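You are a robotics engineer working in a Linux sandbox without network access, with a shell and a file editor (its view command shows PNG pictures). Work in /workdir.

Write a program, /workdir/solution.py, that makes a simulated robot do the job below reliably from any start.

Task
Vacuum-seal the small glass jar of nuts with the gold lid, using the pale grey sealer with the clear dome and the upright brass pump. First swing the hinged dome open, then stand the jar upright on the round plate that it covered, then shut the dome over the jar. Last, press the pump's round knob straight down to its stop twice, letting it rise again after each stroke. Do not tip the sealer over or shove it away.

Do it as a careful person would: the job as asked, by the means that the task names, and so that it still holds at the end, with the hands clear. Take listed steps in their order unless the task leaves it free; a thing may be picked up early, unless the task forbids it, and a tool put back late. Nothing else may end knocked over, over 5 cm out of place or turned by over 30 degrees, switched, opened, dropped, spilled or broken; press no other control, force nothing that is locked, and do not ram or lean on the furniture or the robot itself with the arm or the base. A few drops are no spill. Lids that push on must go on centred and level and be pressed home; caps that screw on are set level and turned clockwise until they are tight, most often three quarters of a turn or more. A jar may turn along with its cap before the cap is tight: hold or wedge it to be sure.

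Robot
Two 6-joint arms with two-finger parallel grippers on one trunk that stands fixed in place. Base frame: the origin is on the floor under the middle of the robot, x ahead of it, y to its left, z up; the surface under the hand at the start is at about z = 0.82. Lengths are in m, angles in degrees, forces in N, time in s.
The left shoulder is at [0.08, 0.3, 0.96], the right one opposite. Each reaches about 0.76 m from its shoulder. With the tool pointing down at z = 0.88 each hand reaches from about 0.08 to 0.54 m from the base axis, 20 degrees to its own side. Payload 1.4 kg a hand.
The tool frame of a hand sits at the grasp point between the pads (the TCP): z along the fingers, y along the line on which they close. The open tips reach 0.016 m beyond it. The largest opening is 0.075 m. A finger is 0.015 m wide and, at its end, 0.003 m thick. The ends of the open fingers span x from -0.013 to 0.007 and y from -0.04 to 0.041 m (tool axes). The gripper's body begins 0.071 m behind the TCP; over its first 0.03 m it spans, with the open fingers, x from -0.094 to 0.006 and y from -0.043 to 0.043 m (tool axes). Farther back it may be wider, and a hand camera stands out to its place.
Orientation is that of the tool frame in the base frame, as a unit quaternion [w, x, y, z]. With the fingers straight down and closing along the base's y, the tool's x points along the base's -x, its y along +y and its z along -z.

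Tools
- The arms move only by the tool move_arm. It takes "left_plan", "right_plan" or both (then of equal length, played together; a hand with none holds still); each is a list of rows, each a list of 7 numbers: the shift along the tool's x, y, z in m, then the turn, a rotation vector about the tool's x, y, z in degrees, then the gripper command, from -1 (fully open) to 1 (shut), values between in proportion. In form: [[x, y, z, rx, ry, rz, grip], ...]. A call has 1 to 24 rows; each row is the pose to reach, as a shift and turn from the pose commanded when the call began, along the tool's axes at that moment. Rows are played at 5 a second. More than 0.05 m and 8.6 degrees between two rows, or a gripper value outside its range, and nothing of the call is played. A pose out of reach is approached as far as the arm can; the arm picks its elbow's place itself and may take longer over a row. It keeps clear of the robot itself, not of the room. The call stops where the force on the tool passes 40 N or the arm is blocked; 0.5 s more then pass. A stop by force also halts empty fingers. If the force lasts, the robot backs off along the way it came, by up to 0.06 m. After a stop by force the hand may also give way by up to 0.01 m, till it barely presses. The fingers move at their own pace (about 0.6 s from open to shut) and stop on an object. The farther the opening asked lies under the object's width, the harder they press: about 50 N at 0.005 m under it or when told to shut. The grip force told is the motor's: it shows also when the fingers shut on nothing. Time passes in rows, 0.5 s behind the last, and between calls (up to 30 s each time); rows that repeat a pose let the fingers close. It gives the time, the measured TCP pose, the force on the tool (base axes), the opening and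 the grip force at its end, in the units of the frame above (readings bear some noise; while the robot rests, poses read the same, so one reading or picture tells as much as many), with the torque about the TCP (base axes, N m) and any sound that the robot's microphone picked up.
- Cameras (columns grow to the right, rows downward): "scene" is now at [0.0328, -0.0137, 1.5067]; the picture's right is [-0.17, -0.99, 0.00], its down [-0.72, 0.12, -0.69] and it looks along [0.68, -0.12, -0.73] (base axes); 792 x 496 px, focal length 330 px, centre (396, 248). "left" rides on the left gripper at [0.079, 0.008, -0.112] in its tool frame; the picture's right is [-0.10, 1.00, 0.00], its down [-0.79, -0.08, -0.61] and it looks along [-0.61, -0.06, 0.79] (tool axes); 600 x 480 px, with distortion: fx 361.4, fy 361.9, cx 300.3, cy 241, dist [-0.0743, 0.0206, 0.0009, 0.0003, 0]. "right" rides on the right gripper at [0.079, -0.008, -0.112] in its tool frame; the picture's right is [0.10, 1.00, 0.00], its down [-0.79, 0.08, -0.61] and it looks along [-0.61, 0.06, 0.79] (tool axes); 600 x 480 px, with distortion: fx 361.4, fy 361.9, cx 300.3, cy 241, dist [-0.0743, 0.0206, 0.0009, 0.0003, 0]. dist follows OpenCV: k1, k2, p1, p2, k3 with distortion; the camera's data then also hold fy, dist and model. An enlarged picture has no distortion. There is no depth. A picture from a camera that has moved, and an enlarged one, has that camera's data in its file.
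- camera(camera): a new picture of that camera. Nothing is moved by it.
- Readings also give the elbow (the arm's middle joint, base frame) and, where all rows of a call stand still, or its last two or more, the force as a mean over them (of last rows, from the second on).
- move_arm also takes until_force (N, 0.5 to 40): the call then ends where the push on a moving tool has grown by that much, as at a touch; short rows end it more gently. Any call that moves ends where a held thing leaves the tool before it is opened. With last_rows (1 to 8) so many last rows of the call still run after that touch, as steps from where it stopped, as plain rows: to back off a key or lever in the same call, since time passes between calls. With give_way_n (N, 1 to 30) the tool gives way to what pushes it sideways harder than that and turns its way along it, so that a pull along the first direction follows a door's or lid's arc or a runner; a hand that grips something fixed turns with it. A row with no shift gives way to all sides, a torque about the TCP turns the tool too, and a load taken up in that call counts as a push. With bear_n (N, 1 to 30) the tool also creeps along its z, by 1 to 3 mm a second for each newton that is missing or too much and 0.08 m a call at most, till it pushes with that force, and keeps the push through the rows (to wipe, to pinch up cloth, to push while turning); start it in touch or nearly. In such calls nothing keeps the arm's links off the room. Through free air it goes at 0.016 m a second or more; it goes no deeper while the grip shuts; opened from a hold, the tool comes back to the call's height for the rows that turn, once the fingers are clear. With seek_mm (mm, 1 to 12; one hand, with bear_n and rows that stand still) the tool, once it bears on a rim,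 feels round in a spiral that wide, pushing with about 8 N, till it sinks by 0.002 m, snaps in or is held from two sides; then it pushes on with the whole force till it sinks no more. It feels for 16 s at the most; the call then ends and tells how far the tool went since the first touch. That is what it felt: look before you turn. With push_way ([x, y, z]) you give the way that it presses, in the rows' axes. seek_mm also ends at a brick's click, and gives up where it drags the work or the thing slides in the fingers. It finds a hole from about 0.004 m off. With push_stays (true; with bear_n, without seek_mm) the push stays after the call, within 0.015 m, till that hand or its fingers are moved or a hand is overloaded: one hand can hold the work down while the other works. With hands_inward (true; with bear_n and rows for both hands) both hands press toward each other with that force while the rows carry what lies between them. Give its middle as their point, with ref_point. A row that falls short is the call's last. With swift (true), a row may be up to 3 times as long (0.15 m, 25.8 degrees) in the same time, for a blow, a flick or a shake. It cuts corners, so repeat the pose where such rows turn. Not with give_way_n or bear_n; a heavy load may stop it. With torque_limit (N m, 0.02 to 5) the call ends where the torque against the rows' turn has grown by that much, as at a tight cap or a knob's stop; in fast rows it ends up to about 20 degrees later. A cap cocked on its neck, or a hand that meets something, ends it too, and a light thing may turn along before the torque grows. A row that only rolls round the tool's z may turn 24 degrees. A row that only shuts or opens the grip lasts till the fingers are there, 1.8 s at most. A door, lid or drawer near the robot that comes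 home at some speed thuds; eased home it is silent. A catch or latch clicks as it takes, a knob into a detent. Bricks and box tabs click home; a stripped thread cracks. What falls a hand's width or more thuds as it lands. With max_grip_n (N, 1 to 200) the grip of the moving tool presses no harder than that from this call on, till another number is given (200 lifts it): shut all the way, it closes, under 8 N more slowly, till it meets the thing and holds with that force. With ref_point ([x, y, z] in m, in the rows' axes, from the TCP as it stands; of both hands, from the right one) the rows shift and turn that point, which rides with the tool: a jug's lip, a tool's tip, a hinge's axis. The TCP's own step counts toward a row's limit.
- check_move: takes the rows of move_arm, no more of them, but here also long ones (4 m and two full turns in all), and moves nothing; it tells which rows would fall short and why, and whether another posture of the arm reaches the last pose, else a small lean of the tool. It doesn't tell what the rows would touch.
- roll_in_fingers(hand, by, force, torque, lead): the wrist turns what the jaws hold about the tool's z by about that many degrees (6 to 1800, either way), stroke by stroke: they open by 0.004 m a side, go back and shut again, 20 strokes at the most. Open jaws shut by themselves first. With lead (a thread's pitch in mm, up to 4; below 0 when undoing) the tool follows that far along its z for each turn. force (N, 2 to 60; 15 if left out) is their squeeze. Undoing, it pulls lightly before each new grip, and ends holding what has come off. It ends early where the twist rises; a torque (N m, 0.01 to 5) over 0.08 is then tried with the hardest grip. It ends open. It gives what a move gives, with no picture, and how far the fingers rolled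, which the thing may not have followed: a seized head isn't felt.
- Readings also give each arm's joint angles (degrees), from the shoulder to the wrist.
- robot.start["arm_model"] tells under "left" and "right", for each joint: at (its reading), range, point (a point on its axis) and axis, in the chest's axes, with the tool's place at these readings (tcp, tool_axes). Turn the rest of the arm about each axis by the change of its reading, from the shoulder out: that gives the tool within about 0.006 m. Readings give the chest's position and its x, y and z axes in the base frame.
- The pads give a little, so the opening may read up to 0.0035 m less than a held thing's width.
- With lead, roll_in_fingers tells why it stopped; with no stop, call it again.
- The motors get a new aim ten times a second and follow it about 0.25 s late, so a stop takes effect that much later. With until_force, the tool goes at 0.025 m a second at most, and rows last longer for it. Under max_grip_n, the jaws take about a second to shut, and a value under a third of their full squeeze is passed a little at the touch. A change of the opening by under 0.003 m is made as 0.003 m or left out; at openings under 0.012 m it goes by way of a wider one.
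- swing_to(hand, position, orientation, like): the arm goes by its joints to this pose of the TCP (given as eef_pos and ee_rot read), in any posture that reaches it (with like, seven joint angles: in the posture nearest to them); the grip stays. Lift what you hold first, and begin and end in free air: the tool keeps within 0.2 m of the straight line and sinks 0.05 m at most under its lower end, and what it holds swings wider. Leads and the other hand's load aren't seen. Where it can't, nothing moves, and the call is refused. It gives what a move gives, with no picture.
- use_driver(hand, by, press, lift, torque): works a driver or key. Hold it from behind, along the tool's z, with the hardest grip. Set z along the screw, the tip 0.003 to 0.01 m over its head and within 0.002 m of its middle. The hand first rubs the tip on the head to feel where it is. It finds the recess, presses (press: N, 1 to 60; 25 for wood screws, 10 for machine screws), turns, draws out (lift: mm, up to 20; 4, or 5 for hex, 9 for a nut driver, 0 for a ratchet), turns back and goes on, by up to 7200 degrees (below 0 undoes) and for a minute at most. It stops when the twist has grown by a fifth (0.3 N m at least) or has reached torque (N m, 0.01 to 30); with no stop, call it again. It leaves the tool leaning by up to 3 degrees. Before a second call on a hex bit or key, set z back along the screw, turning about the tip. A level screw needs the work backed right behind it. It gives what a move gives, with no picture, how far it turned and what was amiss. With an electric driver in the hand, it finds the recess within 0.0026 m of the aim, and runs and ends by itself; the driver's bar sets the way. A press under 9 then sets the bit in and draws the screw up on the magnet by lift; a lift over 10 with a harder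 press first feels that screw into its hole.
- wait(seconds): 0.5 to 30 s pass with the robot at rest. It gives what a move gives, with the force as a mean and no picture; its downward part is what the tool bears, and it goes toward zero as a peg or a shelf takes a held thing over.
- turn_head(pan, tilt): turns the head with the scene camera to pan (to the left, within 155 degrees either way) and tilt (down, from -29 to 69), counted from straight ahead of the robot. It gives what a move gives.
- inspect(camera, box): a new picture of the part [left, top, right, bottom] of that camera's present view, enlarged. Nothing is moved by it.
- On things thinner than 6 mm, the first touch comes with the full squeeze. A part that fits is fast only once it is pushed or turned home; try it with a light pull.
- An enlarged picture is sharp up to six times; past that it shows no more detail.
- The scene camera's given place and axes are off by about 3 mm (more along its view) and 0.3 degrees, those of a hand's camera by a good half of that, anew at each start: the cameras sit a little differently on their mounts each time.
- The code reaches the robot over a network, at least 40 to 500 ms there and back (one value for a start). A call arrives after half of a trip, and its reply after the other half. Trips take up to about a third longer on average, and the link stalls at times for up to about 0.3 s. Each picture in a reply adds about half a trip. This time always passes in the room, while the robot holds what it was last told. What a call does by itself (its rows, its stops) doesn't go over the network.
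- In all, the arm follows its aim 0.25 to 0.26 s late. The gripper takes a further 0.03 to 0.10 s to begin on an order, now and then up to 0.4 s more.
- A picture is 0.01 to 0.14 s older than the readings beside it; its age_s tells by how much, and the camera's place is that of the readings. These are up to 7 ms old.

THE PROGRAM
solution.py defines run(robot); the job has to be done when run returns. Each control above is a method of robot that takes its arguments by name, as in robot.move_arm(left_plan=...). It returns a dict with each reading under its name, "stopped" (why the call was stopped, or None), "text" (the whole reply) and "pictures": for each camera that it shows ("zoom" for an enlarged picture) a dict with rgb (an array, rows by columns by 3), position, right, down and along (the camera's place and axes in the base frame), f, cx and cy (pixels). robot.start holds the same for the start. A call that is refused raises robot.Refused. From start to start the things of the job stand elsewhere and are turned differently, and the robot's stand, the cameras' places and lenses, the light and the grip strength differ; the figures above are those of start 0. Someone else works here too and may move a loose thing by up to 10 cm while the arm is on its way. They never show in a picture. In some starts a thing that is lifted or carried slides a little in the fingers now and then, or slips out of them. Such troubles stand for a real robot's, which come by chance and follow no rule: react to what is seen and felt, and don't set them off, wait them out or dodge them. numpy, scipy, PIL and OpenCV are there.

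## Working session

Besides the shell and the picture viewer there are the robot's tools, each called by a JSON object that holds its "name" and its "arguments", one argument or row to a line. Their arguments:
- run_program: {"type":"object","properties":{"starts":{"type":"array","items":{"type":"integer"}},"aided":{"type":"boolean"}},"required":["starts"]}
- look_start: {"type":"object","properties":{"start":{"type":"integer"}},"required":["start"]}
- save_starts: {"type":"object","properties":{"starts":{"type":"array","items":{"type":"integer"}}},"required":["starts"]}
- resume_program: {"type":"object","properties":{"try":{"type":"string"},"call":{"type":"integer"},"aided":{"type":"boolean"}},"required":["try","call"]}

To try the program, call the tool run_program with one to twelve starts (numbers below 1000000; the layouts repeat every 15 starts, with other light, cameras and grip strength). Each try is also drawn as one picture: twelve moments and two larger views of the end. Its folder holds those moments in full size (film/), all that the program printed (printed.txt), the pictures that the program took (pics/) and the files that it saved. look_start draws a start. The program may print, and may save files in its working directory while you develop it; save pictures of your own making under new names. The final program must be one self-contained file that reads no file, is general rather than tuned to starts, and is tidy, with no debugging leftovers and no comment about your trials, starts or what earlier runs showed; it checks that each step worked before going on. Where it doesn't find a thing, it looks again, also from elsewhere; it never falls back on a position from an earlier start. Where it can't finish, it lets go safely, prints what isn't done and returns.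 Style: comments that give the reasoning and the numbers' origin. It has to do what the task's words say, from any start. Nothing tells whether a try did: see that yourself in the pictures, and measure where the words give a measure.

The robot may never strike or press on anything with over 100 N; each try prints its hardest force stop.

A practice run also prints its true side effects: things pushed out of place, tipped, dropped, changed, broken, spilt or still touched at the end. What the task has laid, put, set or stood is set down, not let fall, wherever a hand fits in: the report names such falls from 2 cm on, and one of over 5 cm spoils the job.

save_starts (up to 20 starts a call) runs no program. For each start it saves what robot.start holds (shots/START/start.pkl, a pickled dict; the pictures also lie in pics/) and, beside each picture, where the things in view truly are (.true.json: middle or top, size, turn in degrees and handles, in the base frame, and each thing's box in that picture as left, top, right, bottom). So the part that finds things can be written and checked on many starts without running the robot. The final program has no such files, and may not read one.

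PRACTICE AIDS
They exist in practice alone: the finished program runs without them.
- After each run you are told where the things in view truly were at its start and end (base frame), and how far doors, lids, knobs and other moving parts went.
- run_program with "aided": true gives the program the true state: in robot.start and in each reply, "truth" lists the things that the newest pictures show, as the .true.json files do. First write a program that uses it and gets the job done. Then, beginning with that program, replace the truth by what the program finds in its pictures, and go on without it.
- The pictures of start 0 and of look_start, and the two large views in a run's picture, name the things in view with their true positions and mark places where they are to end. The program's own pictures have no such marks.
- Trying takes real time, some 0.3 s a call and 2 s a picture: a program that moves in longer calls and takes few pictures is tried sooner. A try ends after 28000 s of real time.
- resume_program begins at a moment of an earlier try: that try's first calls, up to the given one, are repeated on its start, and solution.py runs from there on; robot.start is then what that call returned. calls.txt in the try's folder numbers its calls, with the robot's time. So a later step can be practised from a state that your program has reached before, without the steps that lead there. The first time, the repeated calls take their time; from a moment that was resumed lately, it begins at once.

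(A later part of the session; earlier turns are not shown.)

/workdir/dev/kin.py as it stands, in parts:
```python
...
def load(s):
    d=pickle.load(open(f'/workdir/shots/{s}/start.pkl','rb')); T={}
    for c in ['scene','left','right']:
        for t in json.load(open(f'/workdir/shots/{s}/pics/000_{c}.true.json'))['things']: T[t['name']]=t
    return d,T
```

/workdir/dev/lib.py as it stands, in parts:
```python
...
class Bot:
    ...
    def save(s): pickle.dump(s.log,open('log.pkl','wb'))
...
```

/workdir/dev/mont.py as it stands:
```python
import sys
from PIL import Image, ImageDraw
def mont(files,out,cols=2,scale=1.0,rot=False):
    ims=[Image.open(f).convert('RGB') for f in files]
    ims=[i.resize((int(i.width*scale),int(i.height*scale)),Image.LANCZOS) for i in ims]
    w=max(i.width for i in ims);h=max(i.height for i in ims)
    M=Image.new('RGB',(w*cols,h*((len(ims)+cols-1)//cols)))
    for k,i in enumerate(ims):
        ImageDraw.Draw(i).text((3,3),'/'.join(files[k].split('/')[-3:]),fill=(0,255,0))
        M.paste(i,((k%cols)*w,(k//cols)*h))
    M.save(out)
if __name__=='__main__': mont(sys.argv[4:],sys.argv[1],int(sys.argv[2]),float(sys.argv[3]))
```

View /workdir/tmp/m1.png

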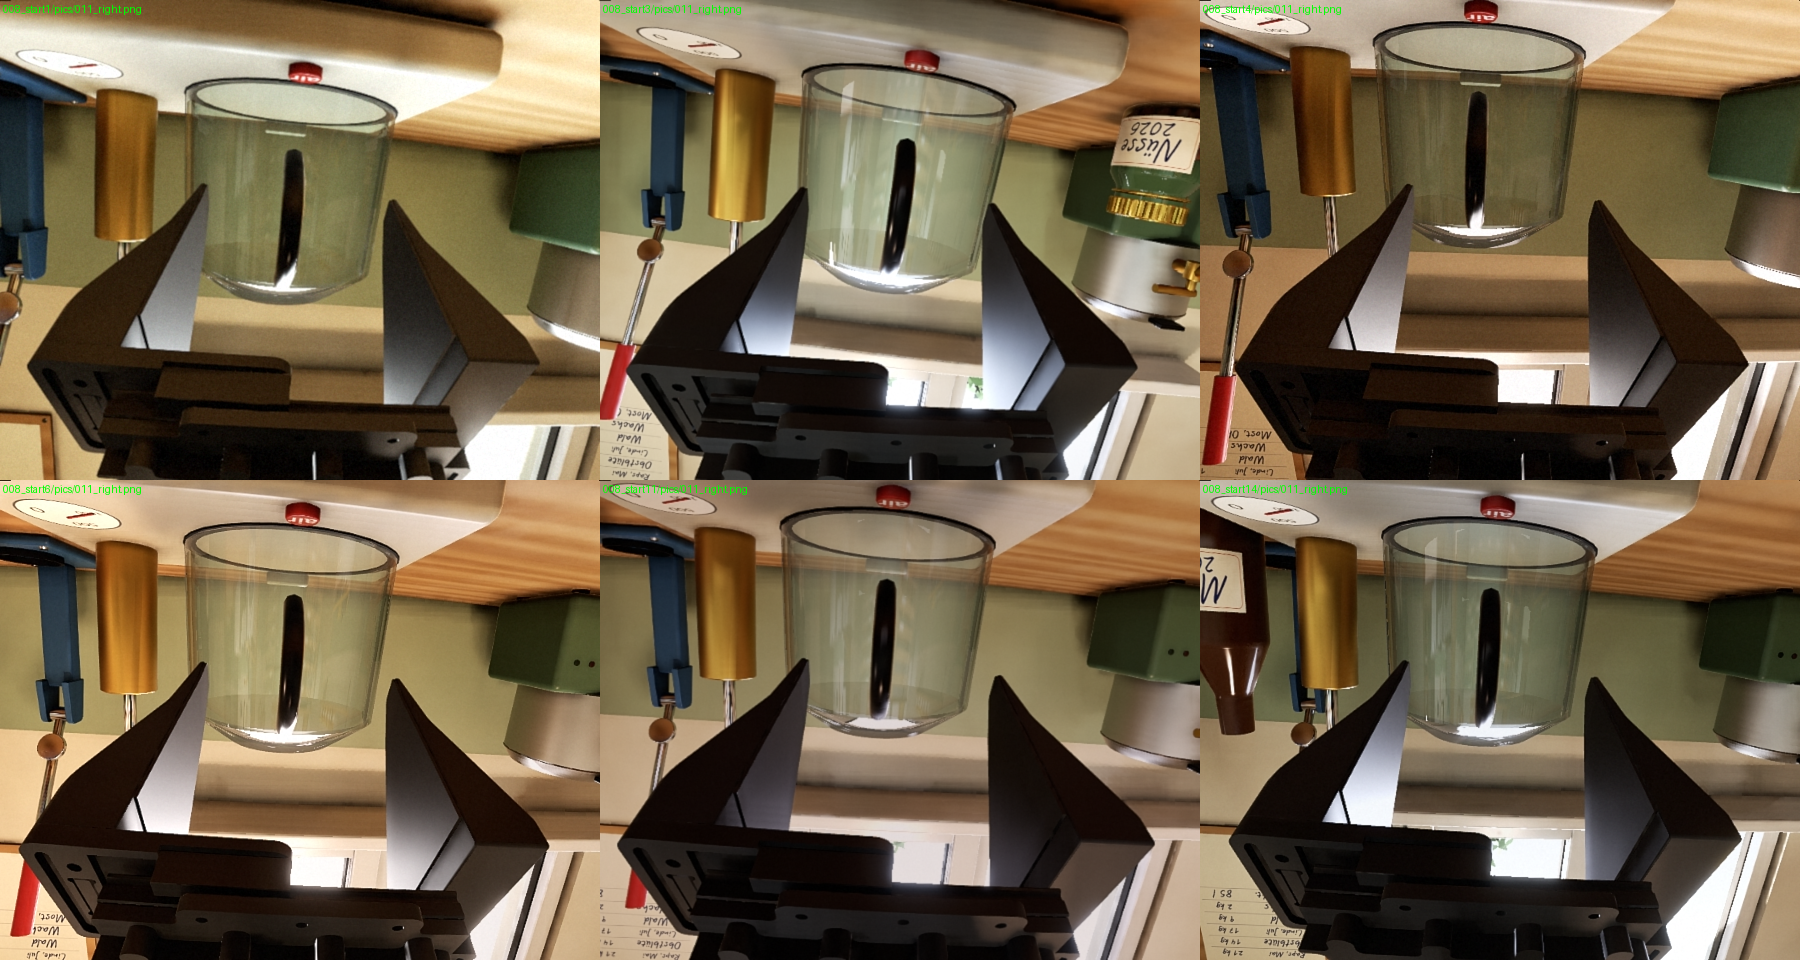

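View /workdir/tmp/m3.png

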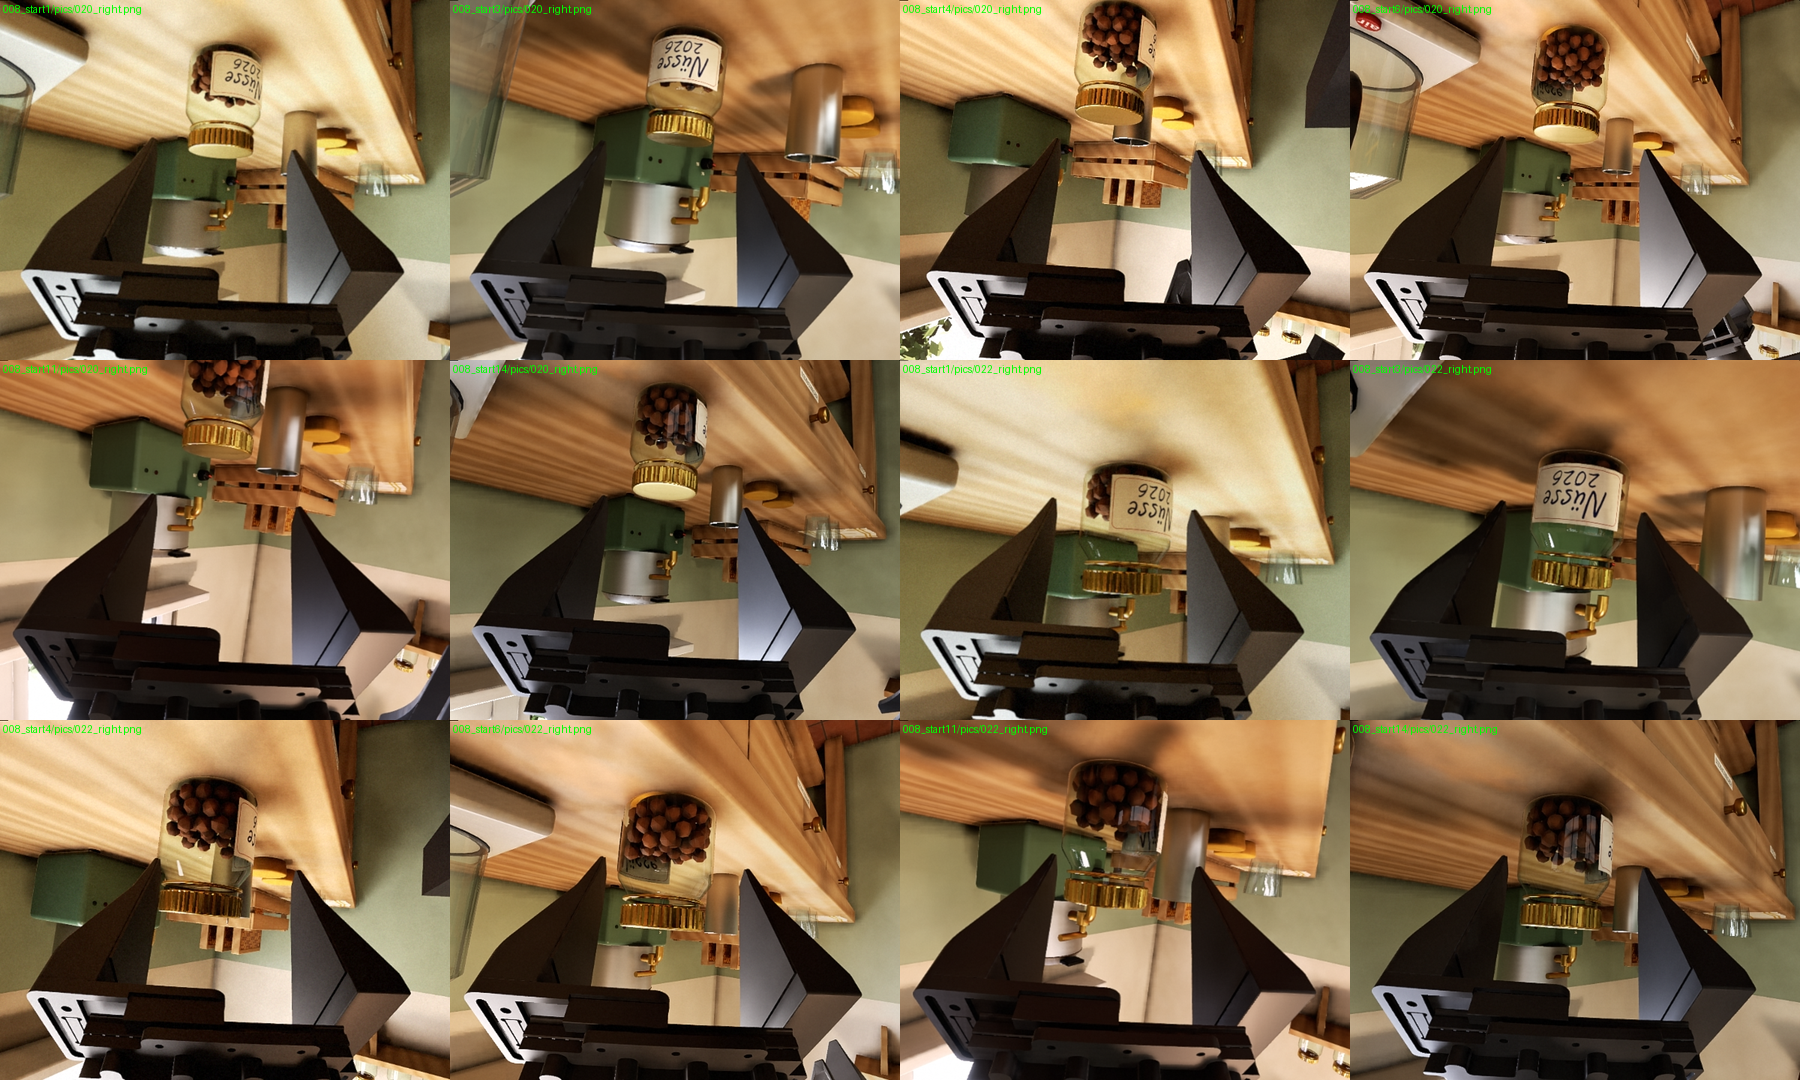

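```bash
cd /workdir; python3 - <<'E'
import pickle,json
L=pickle.load(open('runs/008_start1/log.pkl','rb'))
for i,(n,k,e) in enumerate(L):
    print(i,n,{a:b for a,b in k.items() if 'plan' not in a},list(e['pictures']))
for t in L[5][2]['truth']: print(t)
print(open('runs/008_start1/pics/020_right.json').read())
print(open('runs/008_start1/pics/007_zoom.json').read())
print(L[20][2]['text'])
print(L[20][2].keys())
E
```

```text
0 start {} ['scene', 'right', 'left']
1 move_arm {} []
2 move_arm {} []
3 turn_head {'pan': 0, 'tilt': 50} []
4 camera {'camera': 'scene'} ['scene']
5 inspect {'camera': 'scene', 'box': [332, 137, 550, 274]} ['zoom']
6 inspect {'camera': 'scene', 'box': [274, 236, 406, 319]} ['zoom']
7 move_arm {} []
8 camera {'camera': 'right'} ['right']
9 move_arm {} []
10 camera {'camera': 'right'} ['right']
11 move_arm {} []
12 camera {'camera': 'right'} ['right']
13 move_arm {} []
14 camera {'camera': 'right'} ['right']
15 move_arm {} []
16 move_arm {} []
17 camera {'camera': 'right'} ['right']
18 move_arm {} []
19 camera {'camera': 'right'} ['right']
20 move_arm {} []
21 move_arm {} []
22 move_arm {} []
23 camera {'camera': 'left'} ['left']
24 move_arm {} []
25 camera {'camera': 'left'} ['left']
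26 move_arm {} []
27 move_arm {} []
{'name': 'vacuum bell', 'centre': [0.657, -0.07, 0.925], 'handles': [[0.56, -0.07, 0.925]], 'moves': 'turns', 'axis': [0.0, 1.0, 0.0], 'pivot': [0.749, -0.07, 0.862], 'now': -0.0, 'shut_open': [0.0, 88.0]}
{'name': 'nut jar', 'centre': [0.478, 0.122, 0.864], 'size': [0.072, 0.072, 0.088], 'yaw': -77.0, 'tilt': 0, 'foot_top_z': [0.82, 0.908]}
{'name': 'vacuum bell plate', 'top': [0.661, -0.07, 0.85], 'size': [0.09, 0.09], 'yaw': -90.0}
{'name': 'vacuum pump', 'centre': [0.681, -0.195, 1.026], 'handles': [[0.681, -0.195, 1.056]], 'moves': 'slides', 'axis': [0.0, 0.0, -1.0], 'now': -0.0, 'shut_open': [0.0, 0.065]}
{'name': 'candle mould', 'centre': [0.48, 0.3, 0.865], 'size': [0.052, 0.049, 0.09], 'yaw': 90.0, 'tilt': 0, 'foot_top_z': [0.82, 0.91]}
{'name': 'crown cap', 'centre': [0.459, -0.32, 0.823], 'size': [0.032, 0.032, 0.006], 'yaw': 90.0, 'tilt': 0, 'foot_top_z': [0.82, 0.826]}
{'name': 'nut jar lid', 'centre': [0.478, 0.122, 0.905], 'size': [0.061, 0.061, 0.015], 'yaw': -77.0, 'tilt': 0, 'foot_top_z': [0.898, 0.913]}
{'name': 'crown cap', 'centre': [0.469, -0.365, 0.823], 'size': [0.032, 0.032, 0.006], 'yaw': 90.0, 'tilt': 0, 'foot_top_z': [0.82, 0.826]}
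{'name': 'beeswax cake', 'centre': [0.47, 0.395, 0.831], 'size': [0.063, 0.063, 0.022], 'yaw': 90.0, 'tilt': 0, 'foot_top_z': [0.82, 0.842]}
{'name': 'crown cap', 'centre': [0.468, -0.41, 0.823], 'size': [0.032, 0.032, 0.006], 'yaw': 90.0, 'tilt': 0, 'foot_top_z': [0.82, 0.826]}
{'name': 'crown cap', 'centre': [0.467, -0.455, 0.823], 'size': [0.032, 0.032, 0.006], 'yaw': 90.0, 'tilt': 0, 'foot_top_z': [0.82, 0.826]}
{'name': 'beeswax cake', 'centre': [0.47, 0.47, 0.831], 'size': [0.063, 0.063, 0.022], 'yaw': 90.0, 'tilt': 0, 'foot_top_z': [0.82, 0.842]}
{'name': 'uncapped cider bottle', 'centre': [0.58, -0.335, 0.915], 'size': [0.064, 0.064, 0.19], 'yaw': -90.0, 'tilt': 0, 'foot_top_z': [0.82, 1.01]}
{'name': 'uncapped cider bottle', 'centre': [0.58, -0.41, 0.915], 'size': [0.064, 0.064, 0.19], 'yaw': -90.0, 'tilt': 0, 'foot_top_z': [0.82, 1.01]}
{'name': 'wax tap', 'centre': [0.687, 0.362, 1.003], 'handles': [[0.687, 0.35, 1.005]], 'moves': 'turns', 'axis': [0.0, 0.0, -1.0], 'pivot': [0.687, 0.38, 0.975], 'now': 0.0, 'shut_open': [0.0, 90.0]}
{'name': 'vent button', 'centre': [0.561, -0.07, 0.852], 'handles': [[0.561, -0.07, 0.855]], 'moves': 'slides', 'axis': [0.0, 0.0, -1.0], 'now': -0.0, 'shut_open': [0.0, 0.003]}
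{"position": [0.3087, -0.0553, 0.9705], "right": [-0.7477, 0.6597, -0.0756], "down": [-0.0236, 0.0874, 0.9959], "along": [0.6636, 0.7464, -0.0498], "f": 361.4, "cx": 300.3, "cy": 241.0, "fy": 361.9, "dist": [-0.0743, 0.0206, 0.0009, 0.0003, 0], "model": "radial", "age_s": 0.031}
{"position": [0.0309, 0.0001, 1.502], "right": [0.0007, -1.0, 0.0], "down": [-0.7663, -0.0006, -0.6425], "along": [0.6425, 0.0005, -0.7663], "f": 2105.9, "cx": 730.7, "cy": 71.7, "age_s": 0.038}
time: 23.8
left_eef_pos: [0.2813, 0.2995, 1.0614]
left_ee_rot: [0.255, 0.001, 0.967, -0.002]
left_wrist_force: [1.2, 0.3, 0.7]
left_wrist_torque: [-0.03, 0.02, 0.0]
left_gripper_width: 0.0749
left_finger_force: 0.0
left_joint angles: [-0.1, -25.4, 0.0, 107.4, 68.4, 89.7, -0.1]
left_elbow: [-0.033, 0.3003, 1.1981]
right_eef_pos: [0.3796, 0.0395, 1.0259]
right_ee_rot: [0.377, -0.353, 0.842, 0.157]
right_wrist_force: [1.1, 1.0, -1.7]
right_wrist_torque: [0.09, -0.03, 0.07]
right_gripper_width: 0.0745
right_finger_force: 0.0
right_joint angles: [47.1, 9.7, 0.0, 94.4, 27.7, 91.3, 1.1]
right_elbow: [0.1039, -0.2531, 1.22]
right joints allow a turn about the tool's z of: [120.0, -120.0]
chest position: [-0.0001, 0.0001, 0.9599]
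chest axes: [[1.0, 0.0, 0.0], [0.0, 1.0, 0.0], [0.0, 0.0, 1.0]]
head pan, tilt: [0.0, 50.0]
dict_keys(['stopped', 'text', 'time', 'left_eef_pos', 'left_ee_rot', 'left_wrist_force', 'left_wrist_torque', 'left_gripper_width', 'left_finger_force', 'left_joint angles', 'left_elbow', 'right_eef_pos', 'right_ee_rot', 'right_wrist_force', 'right_wrist_torque', 'right_gripper_width', 'right_finger_force', 'right_joint angles', 'right_elbow', "right joints allow a turn about the tool's z of", 'chest position', 'chest axes', 'head pan, tilt', 'truth', 'pictures'])
```

View /workdir/tmp/m2.png

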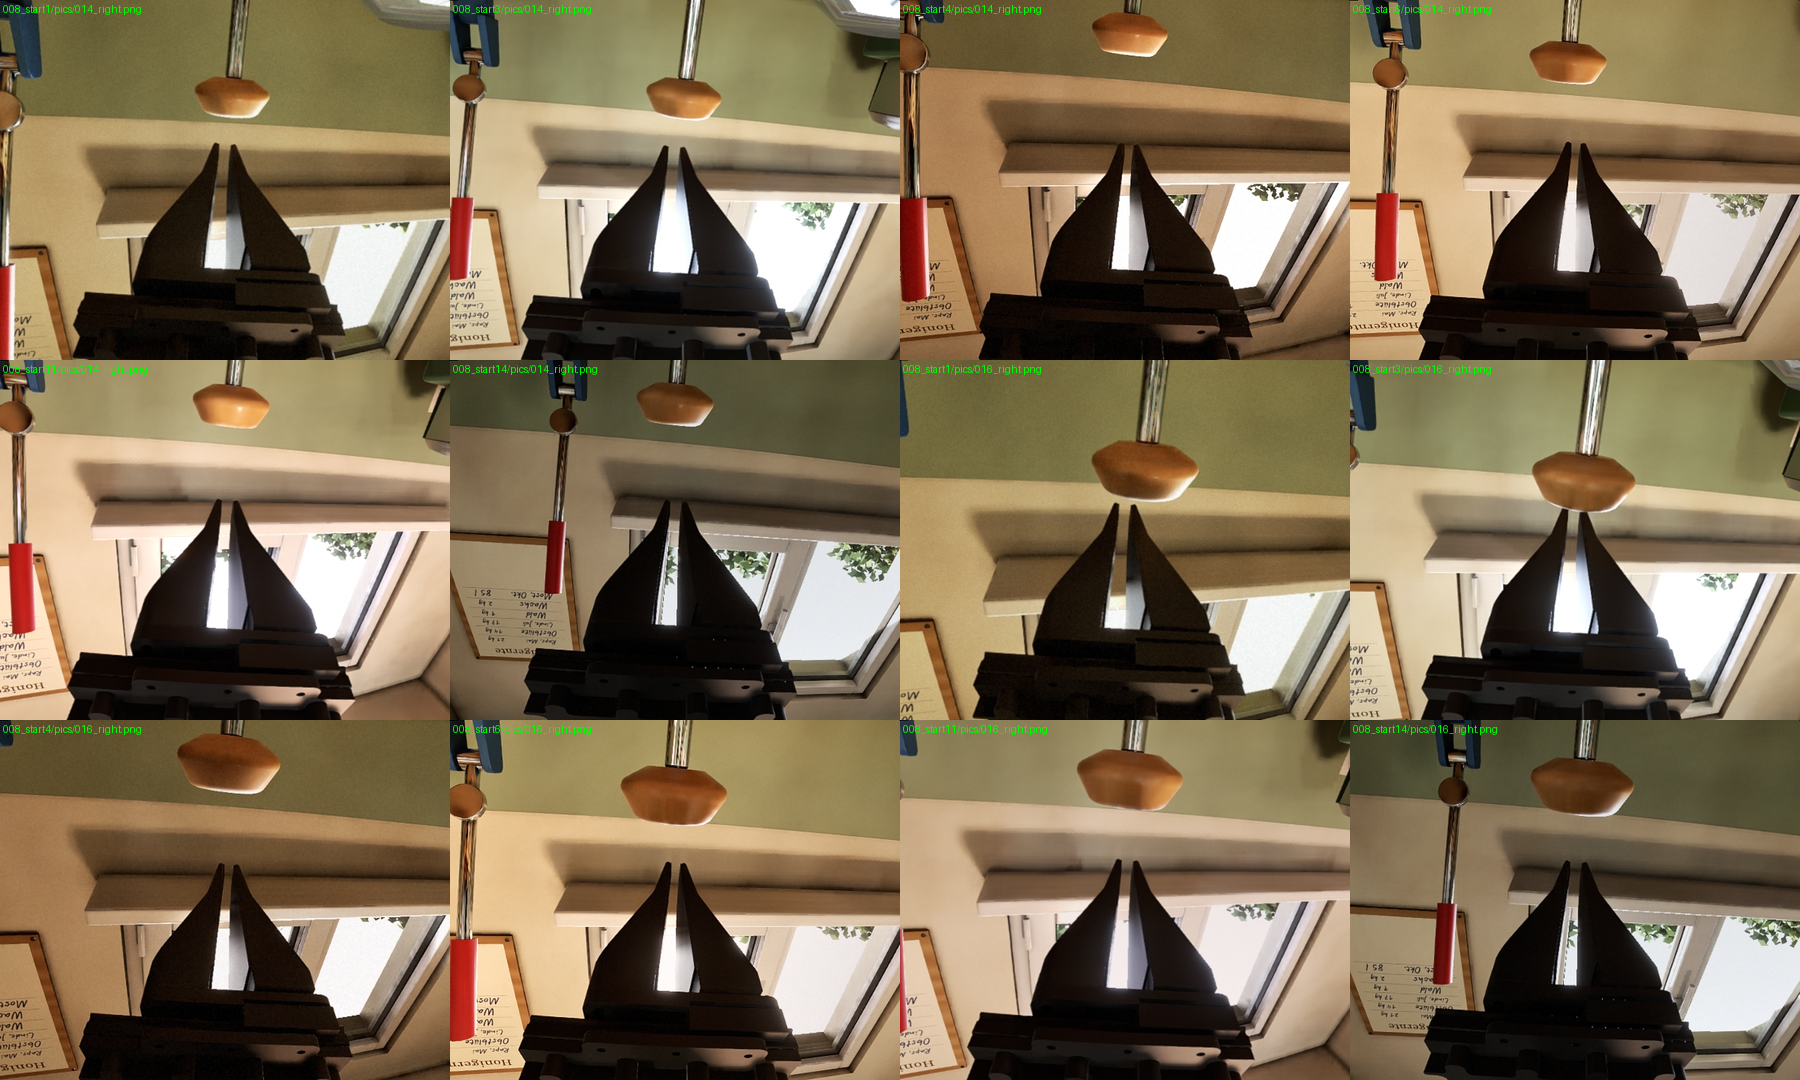

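```bash
cd /workdir; python3 - <<'E'
import glob,sys,cv2,numpy as np
from PIL import Image
F={s:sorted(glob.glob(f'runs/008_start{s}/pics/*.png'))[6:] for s in (1,3,4,6,11,14)}
fs=[F[s][5] for s in F]+[F[s][7] for s in F if s!=4]
T=[]
for f in fs:
    a=np.array(Image.open(f).convert('RGB'))[::-1,::-1][480-340:480-40,180:420]
    T.append(cv2.resize(a,None,fx=2,fy=2,interpolation=cv2.INTER_CUBIC))
T.append(T[0]*0)
Image.fromarray(np.vstack([np.hstack(T[i:i+4]) for i in (0,4,8)])).save('tmp/m1.png')
E
```

```text
(no output)
```

View /workdir/tmp/m1.png

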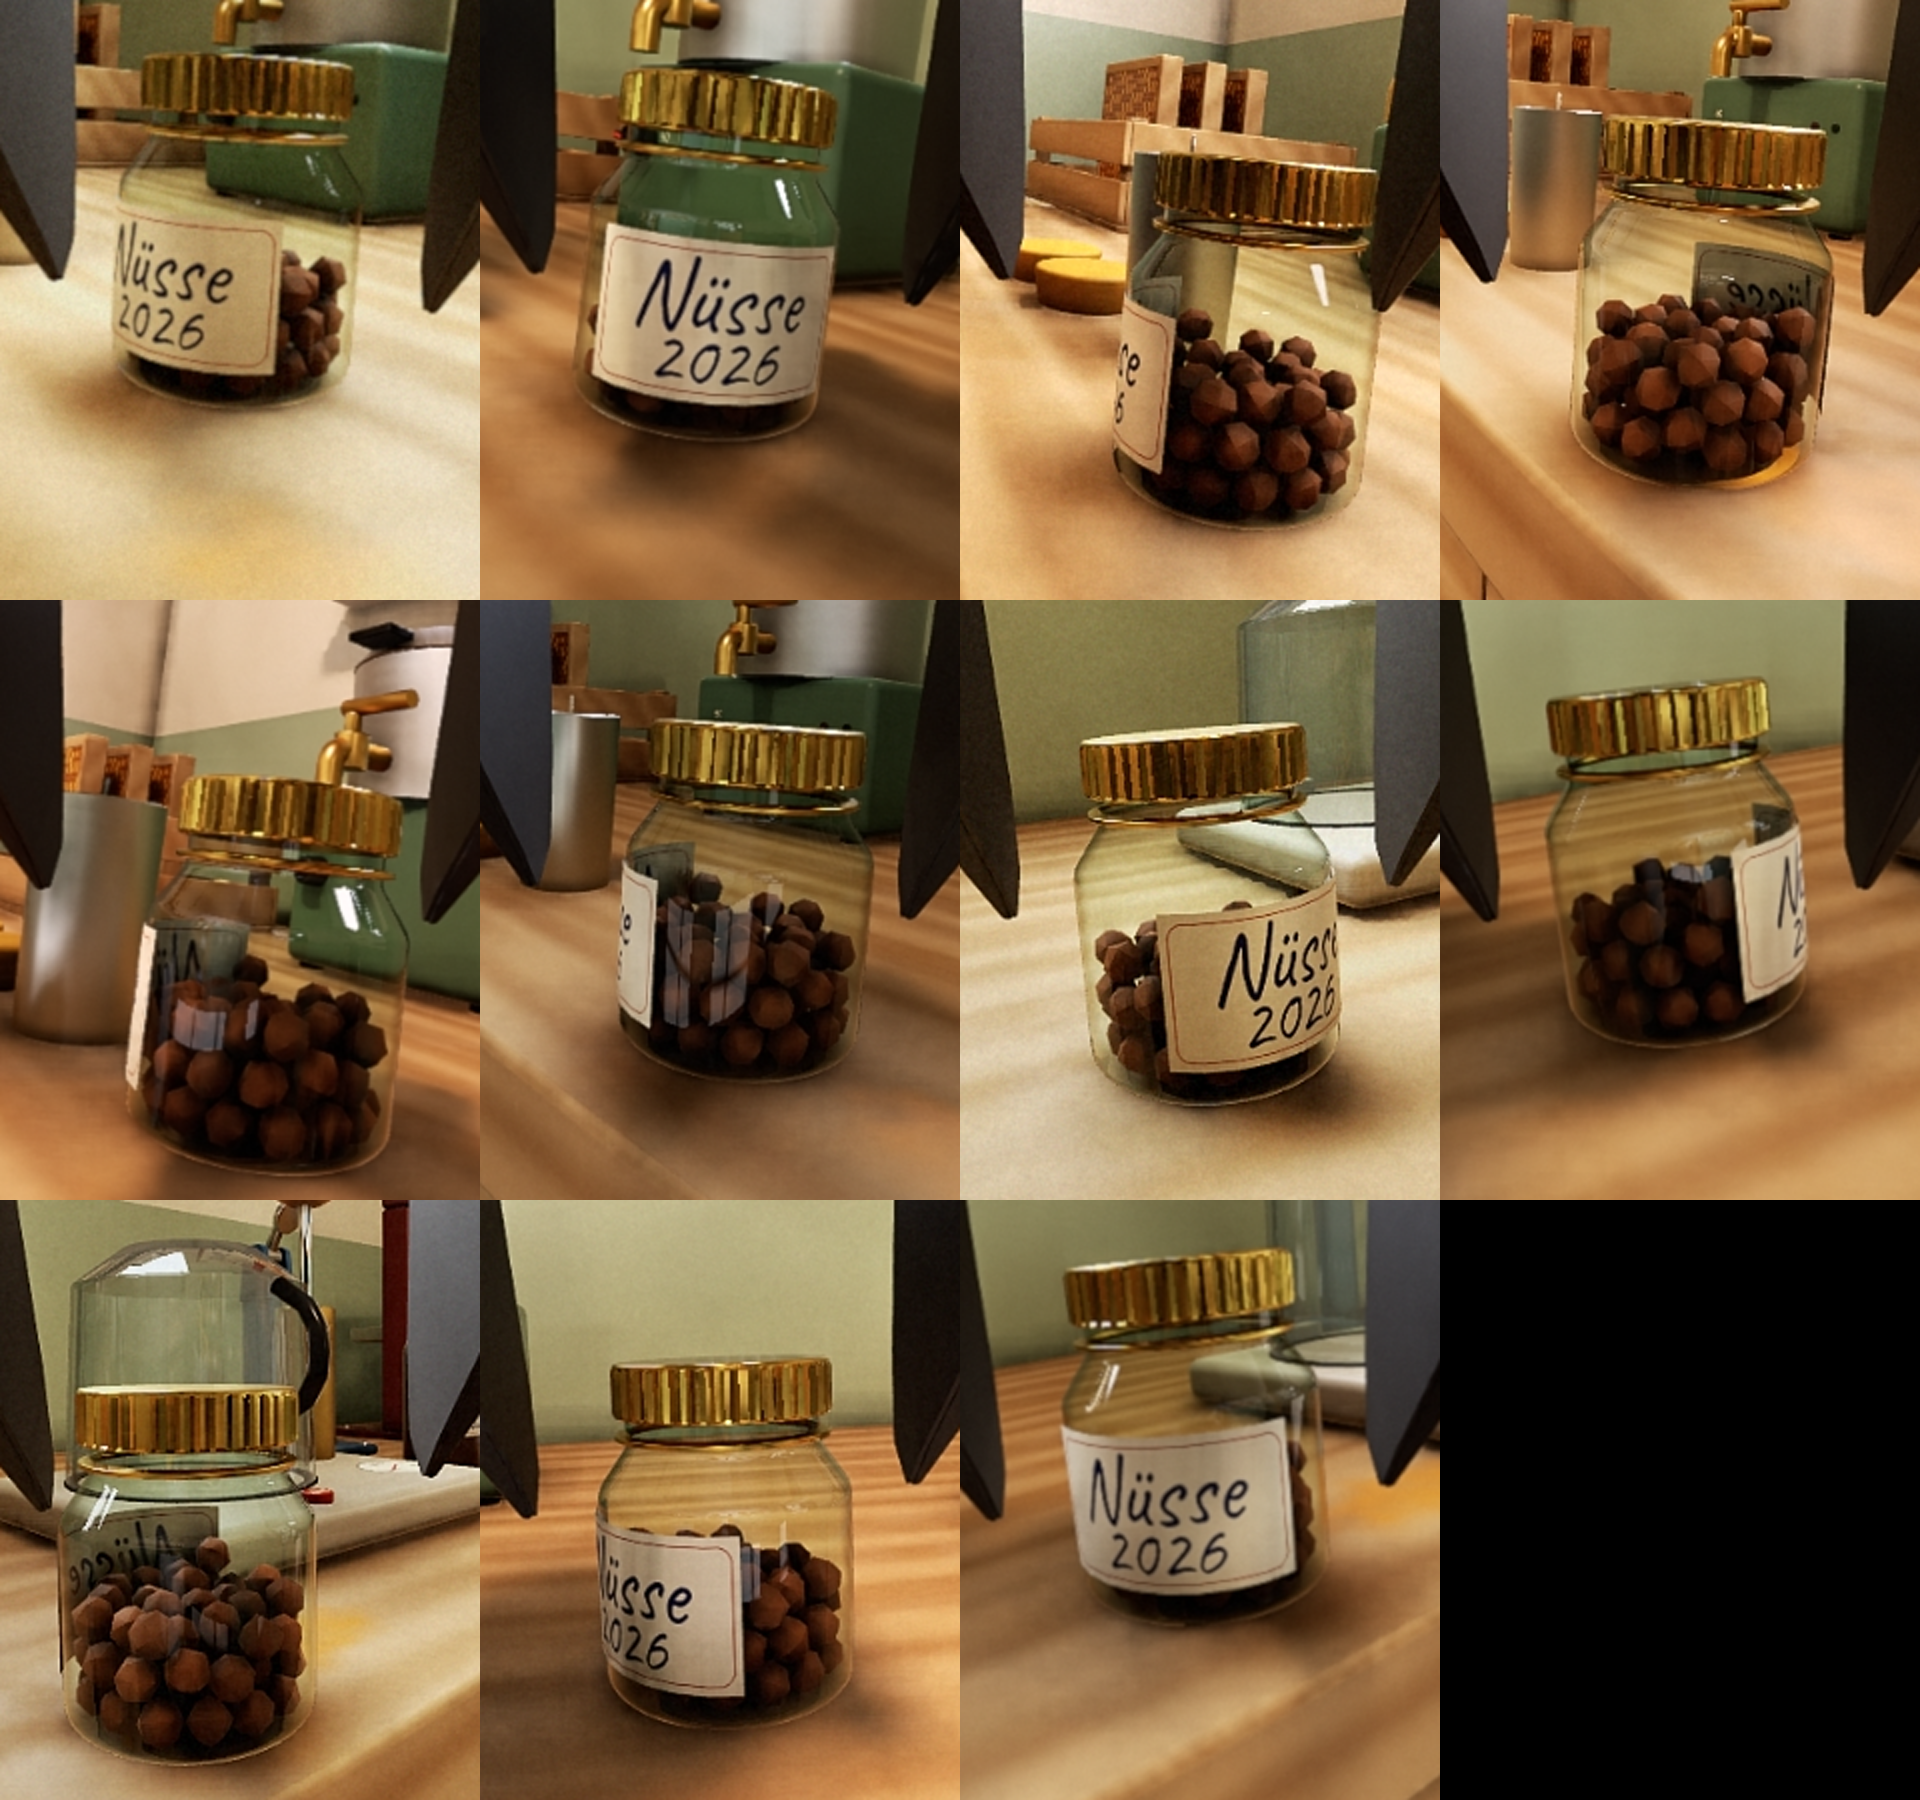

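```bash
cd /workdir; python3 - <<'E'
import glob,sys,cv2,numpy as np
sys.path.insert(0,'dev')
from mont import mont
from PIL import Image, ImageDraw
mont([f'shots/{s}/pics/000_{h}.png' for s in (0,2,5) for h in ('left','right')],'tmp/m1.png',3,1.0)
a=Image.open('runs/008_start6/pics/011_right.png').convert('RGB').crop((0,160,600,480)).resize((1800,960),Image.BICUBIC)
a=Image.fromarray((255*(np.array(a)/255.)**0.6).astype(np.uint8))
d=ImageDraw.Draw(a)
for x in range(0,600,50): d.line([(x*3,0),(x*3,12)],fill=(0,255,0)); d.text((x*3+2,12),str(x),fill=(0,255,0))
for y in range(200,480,50): d.line([(0,(y-160)*3),(12,(y-160)*3)],fill=(0,255,0)); d.text((14,(y-160)*3),str(y),fill=(0,255,0))
a.save('tmp/m2.png')
E
```

```text
(no output)
```

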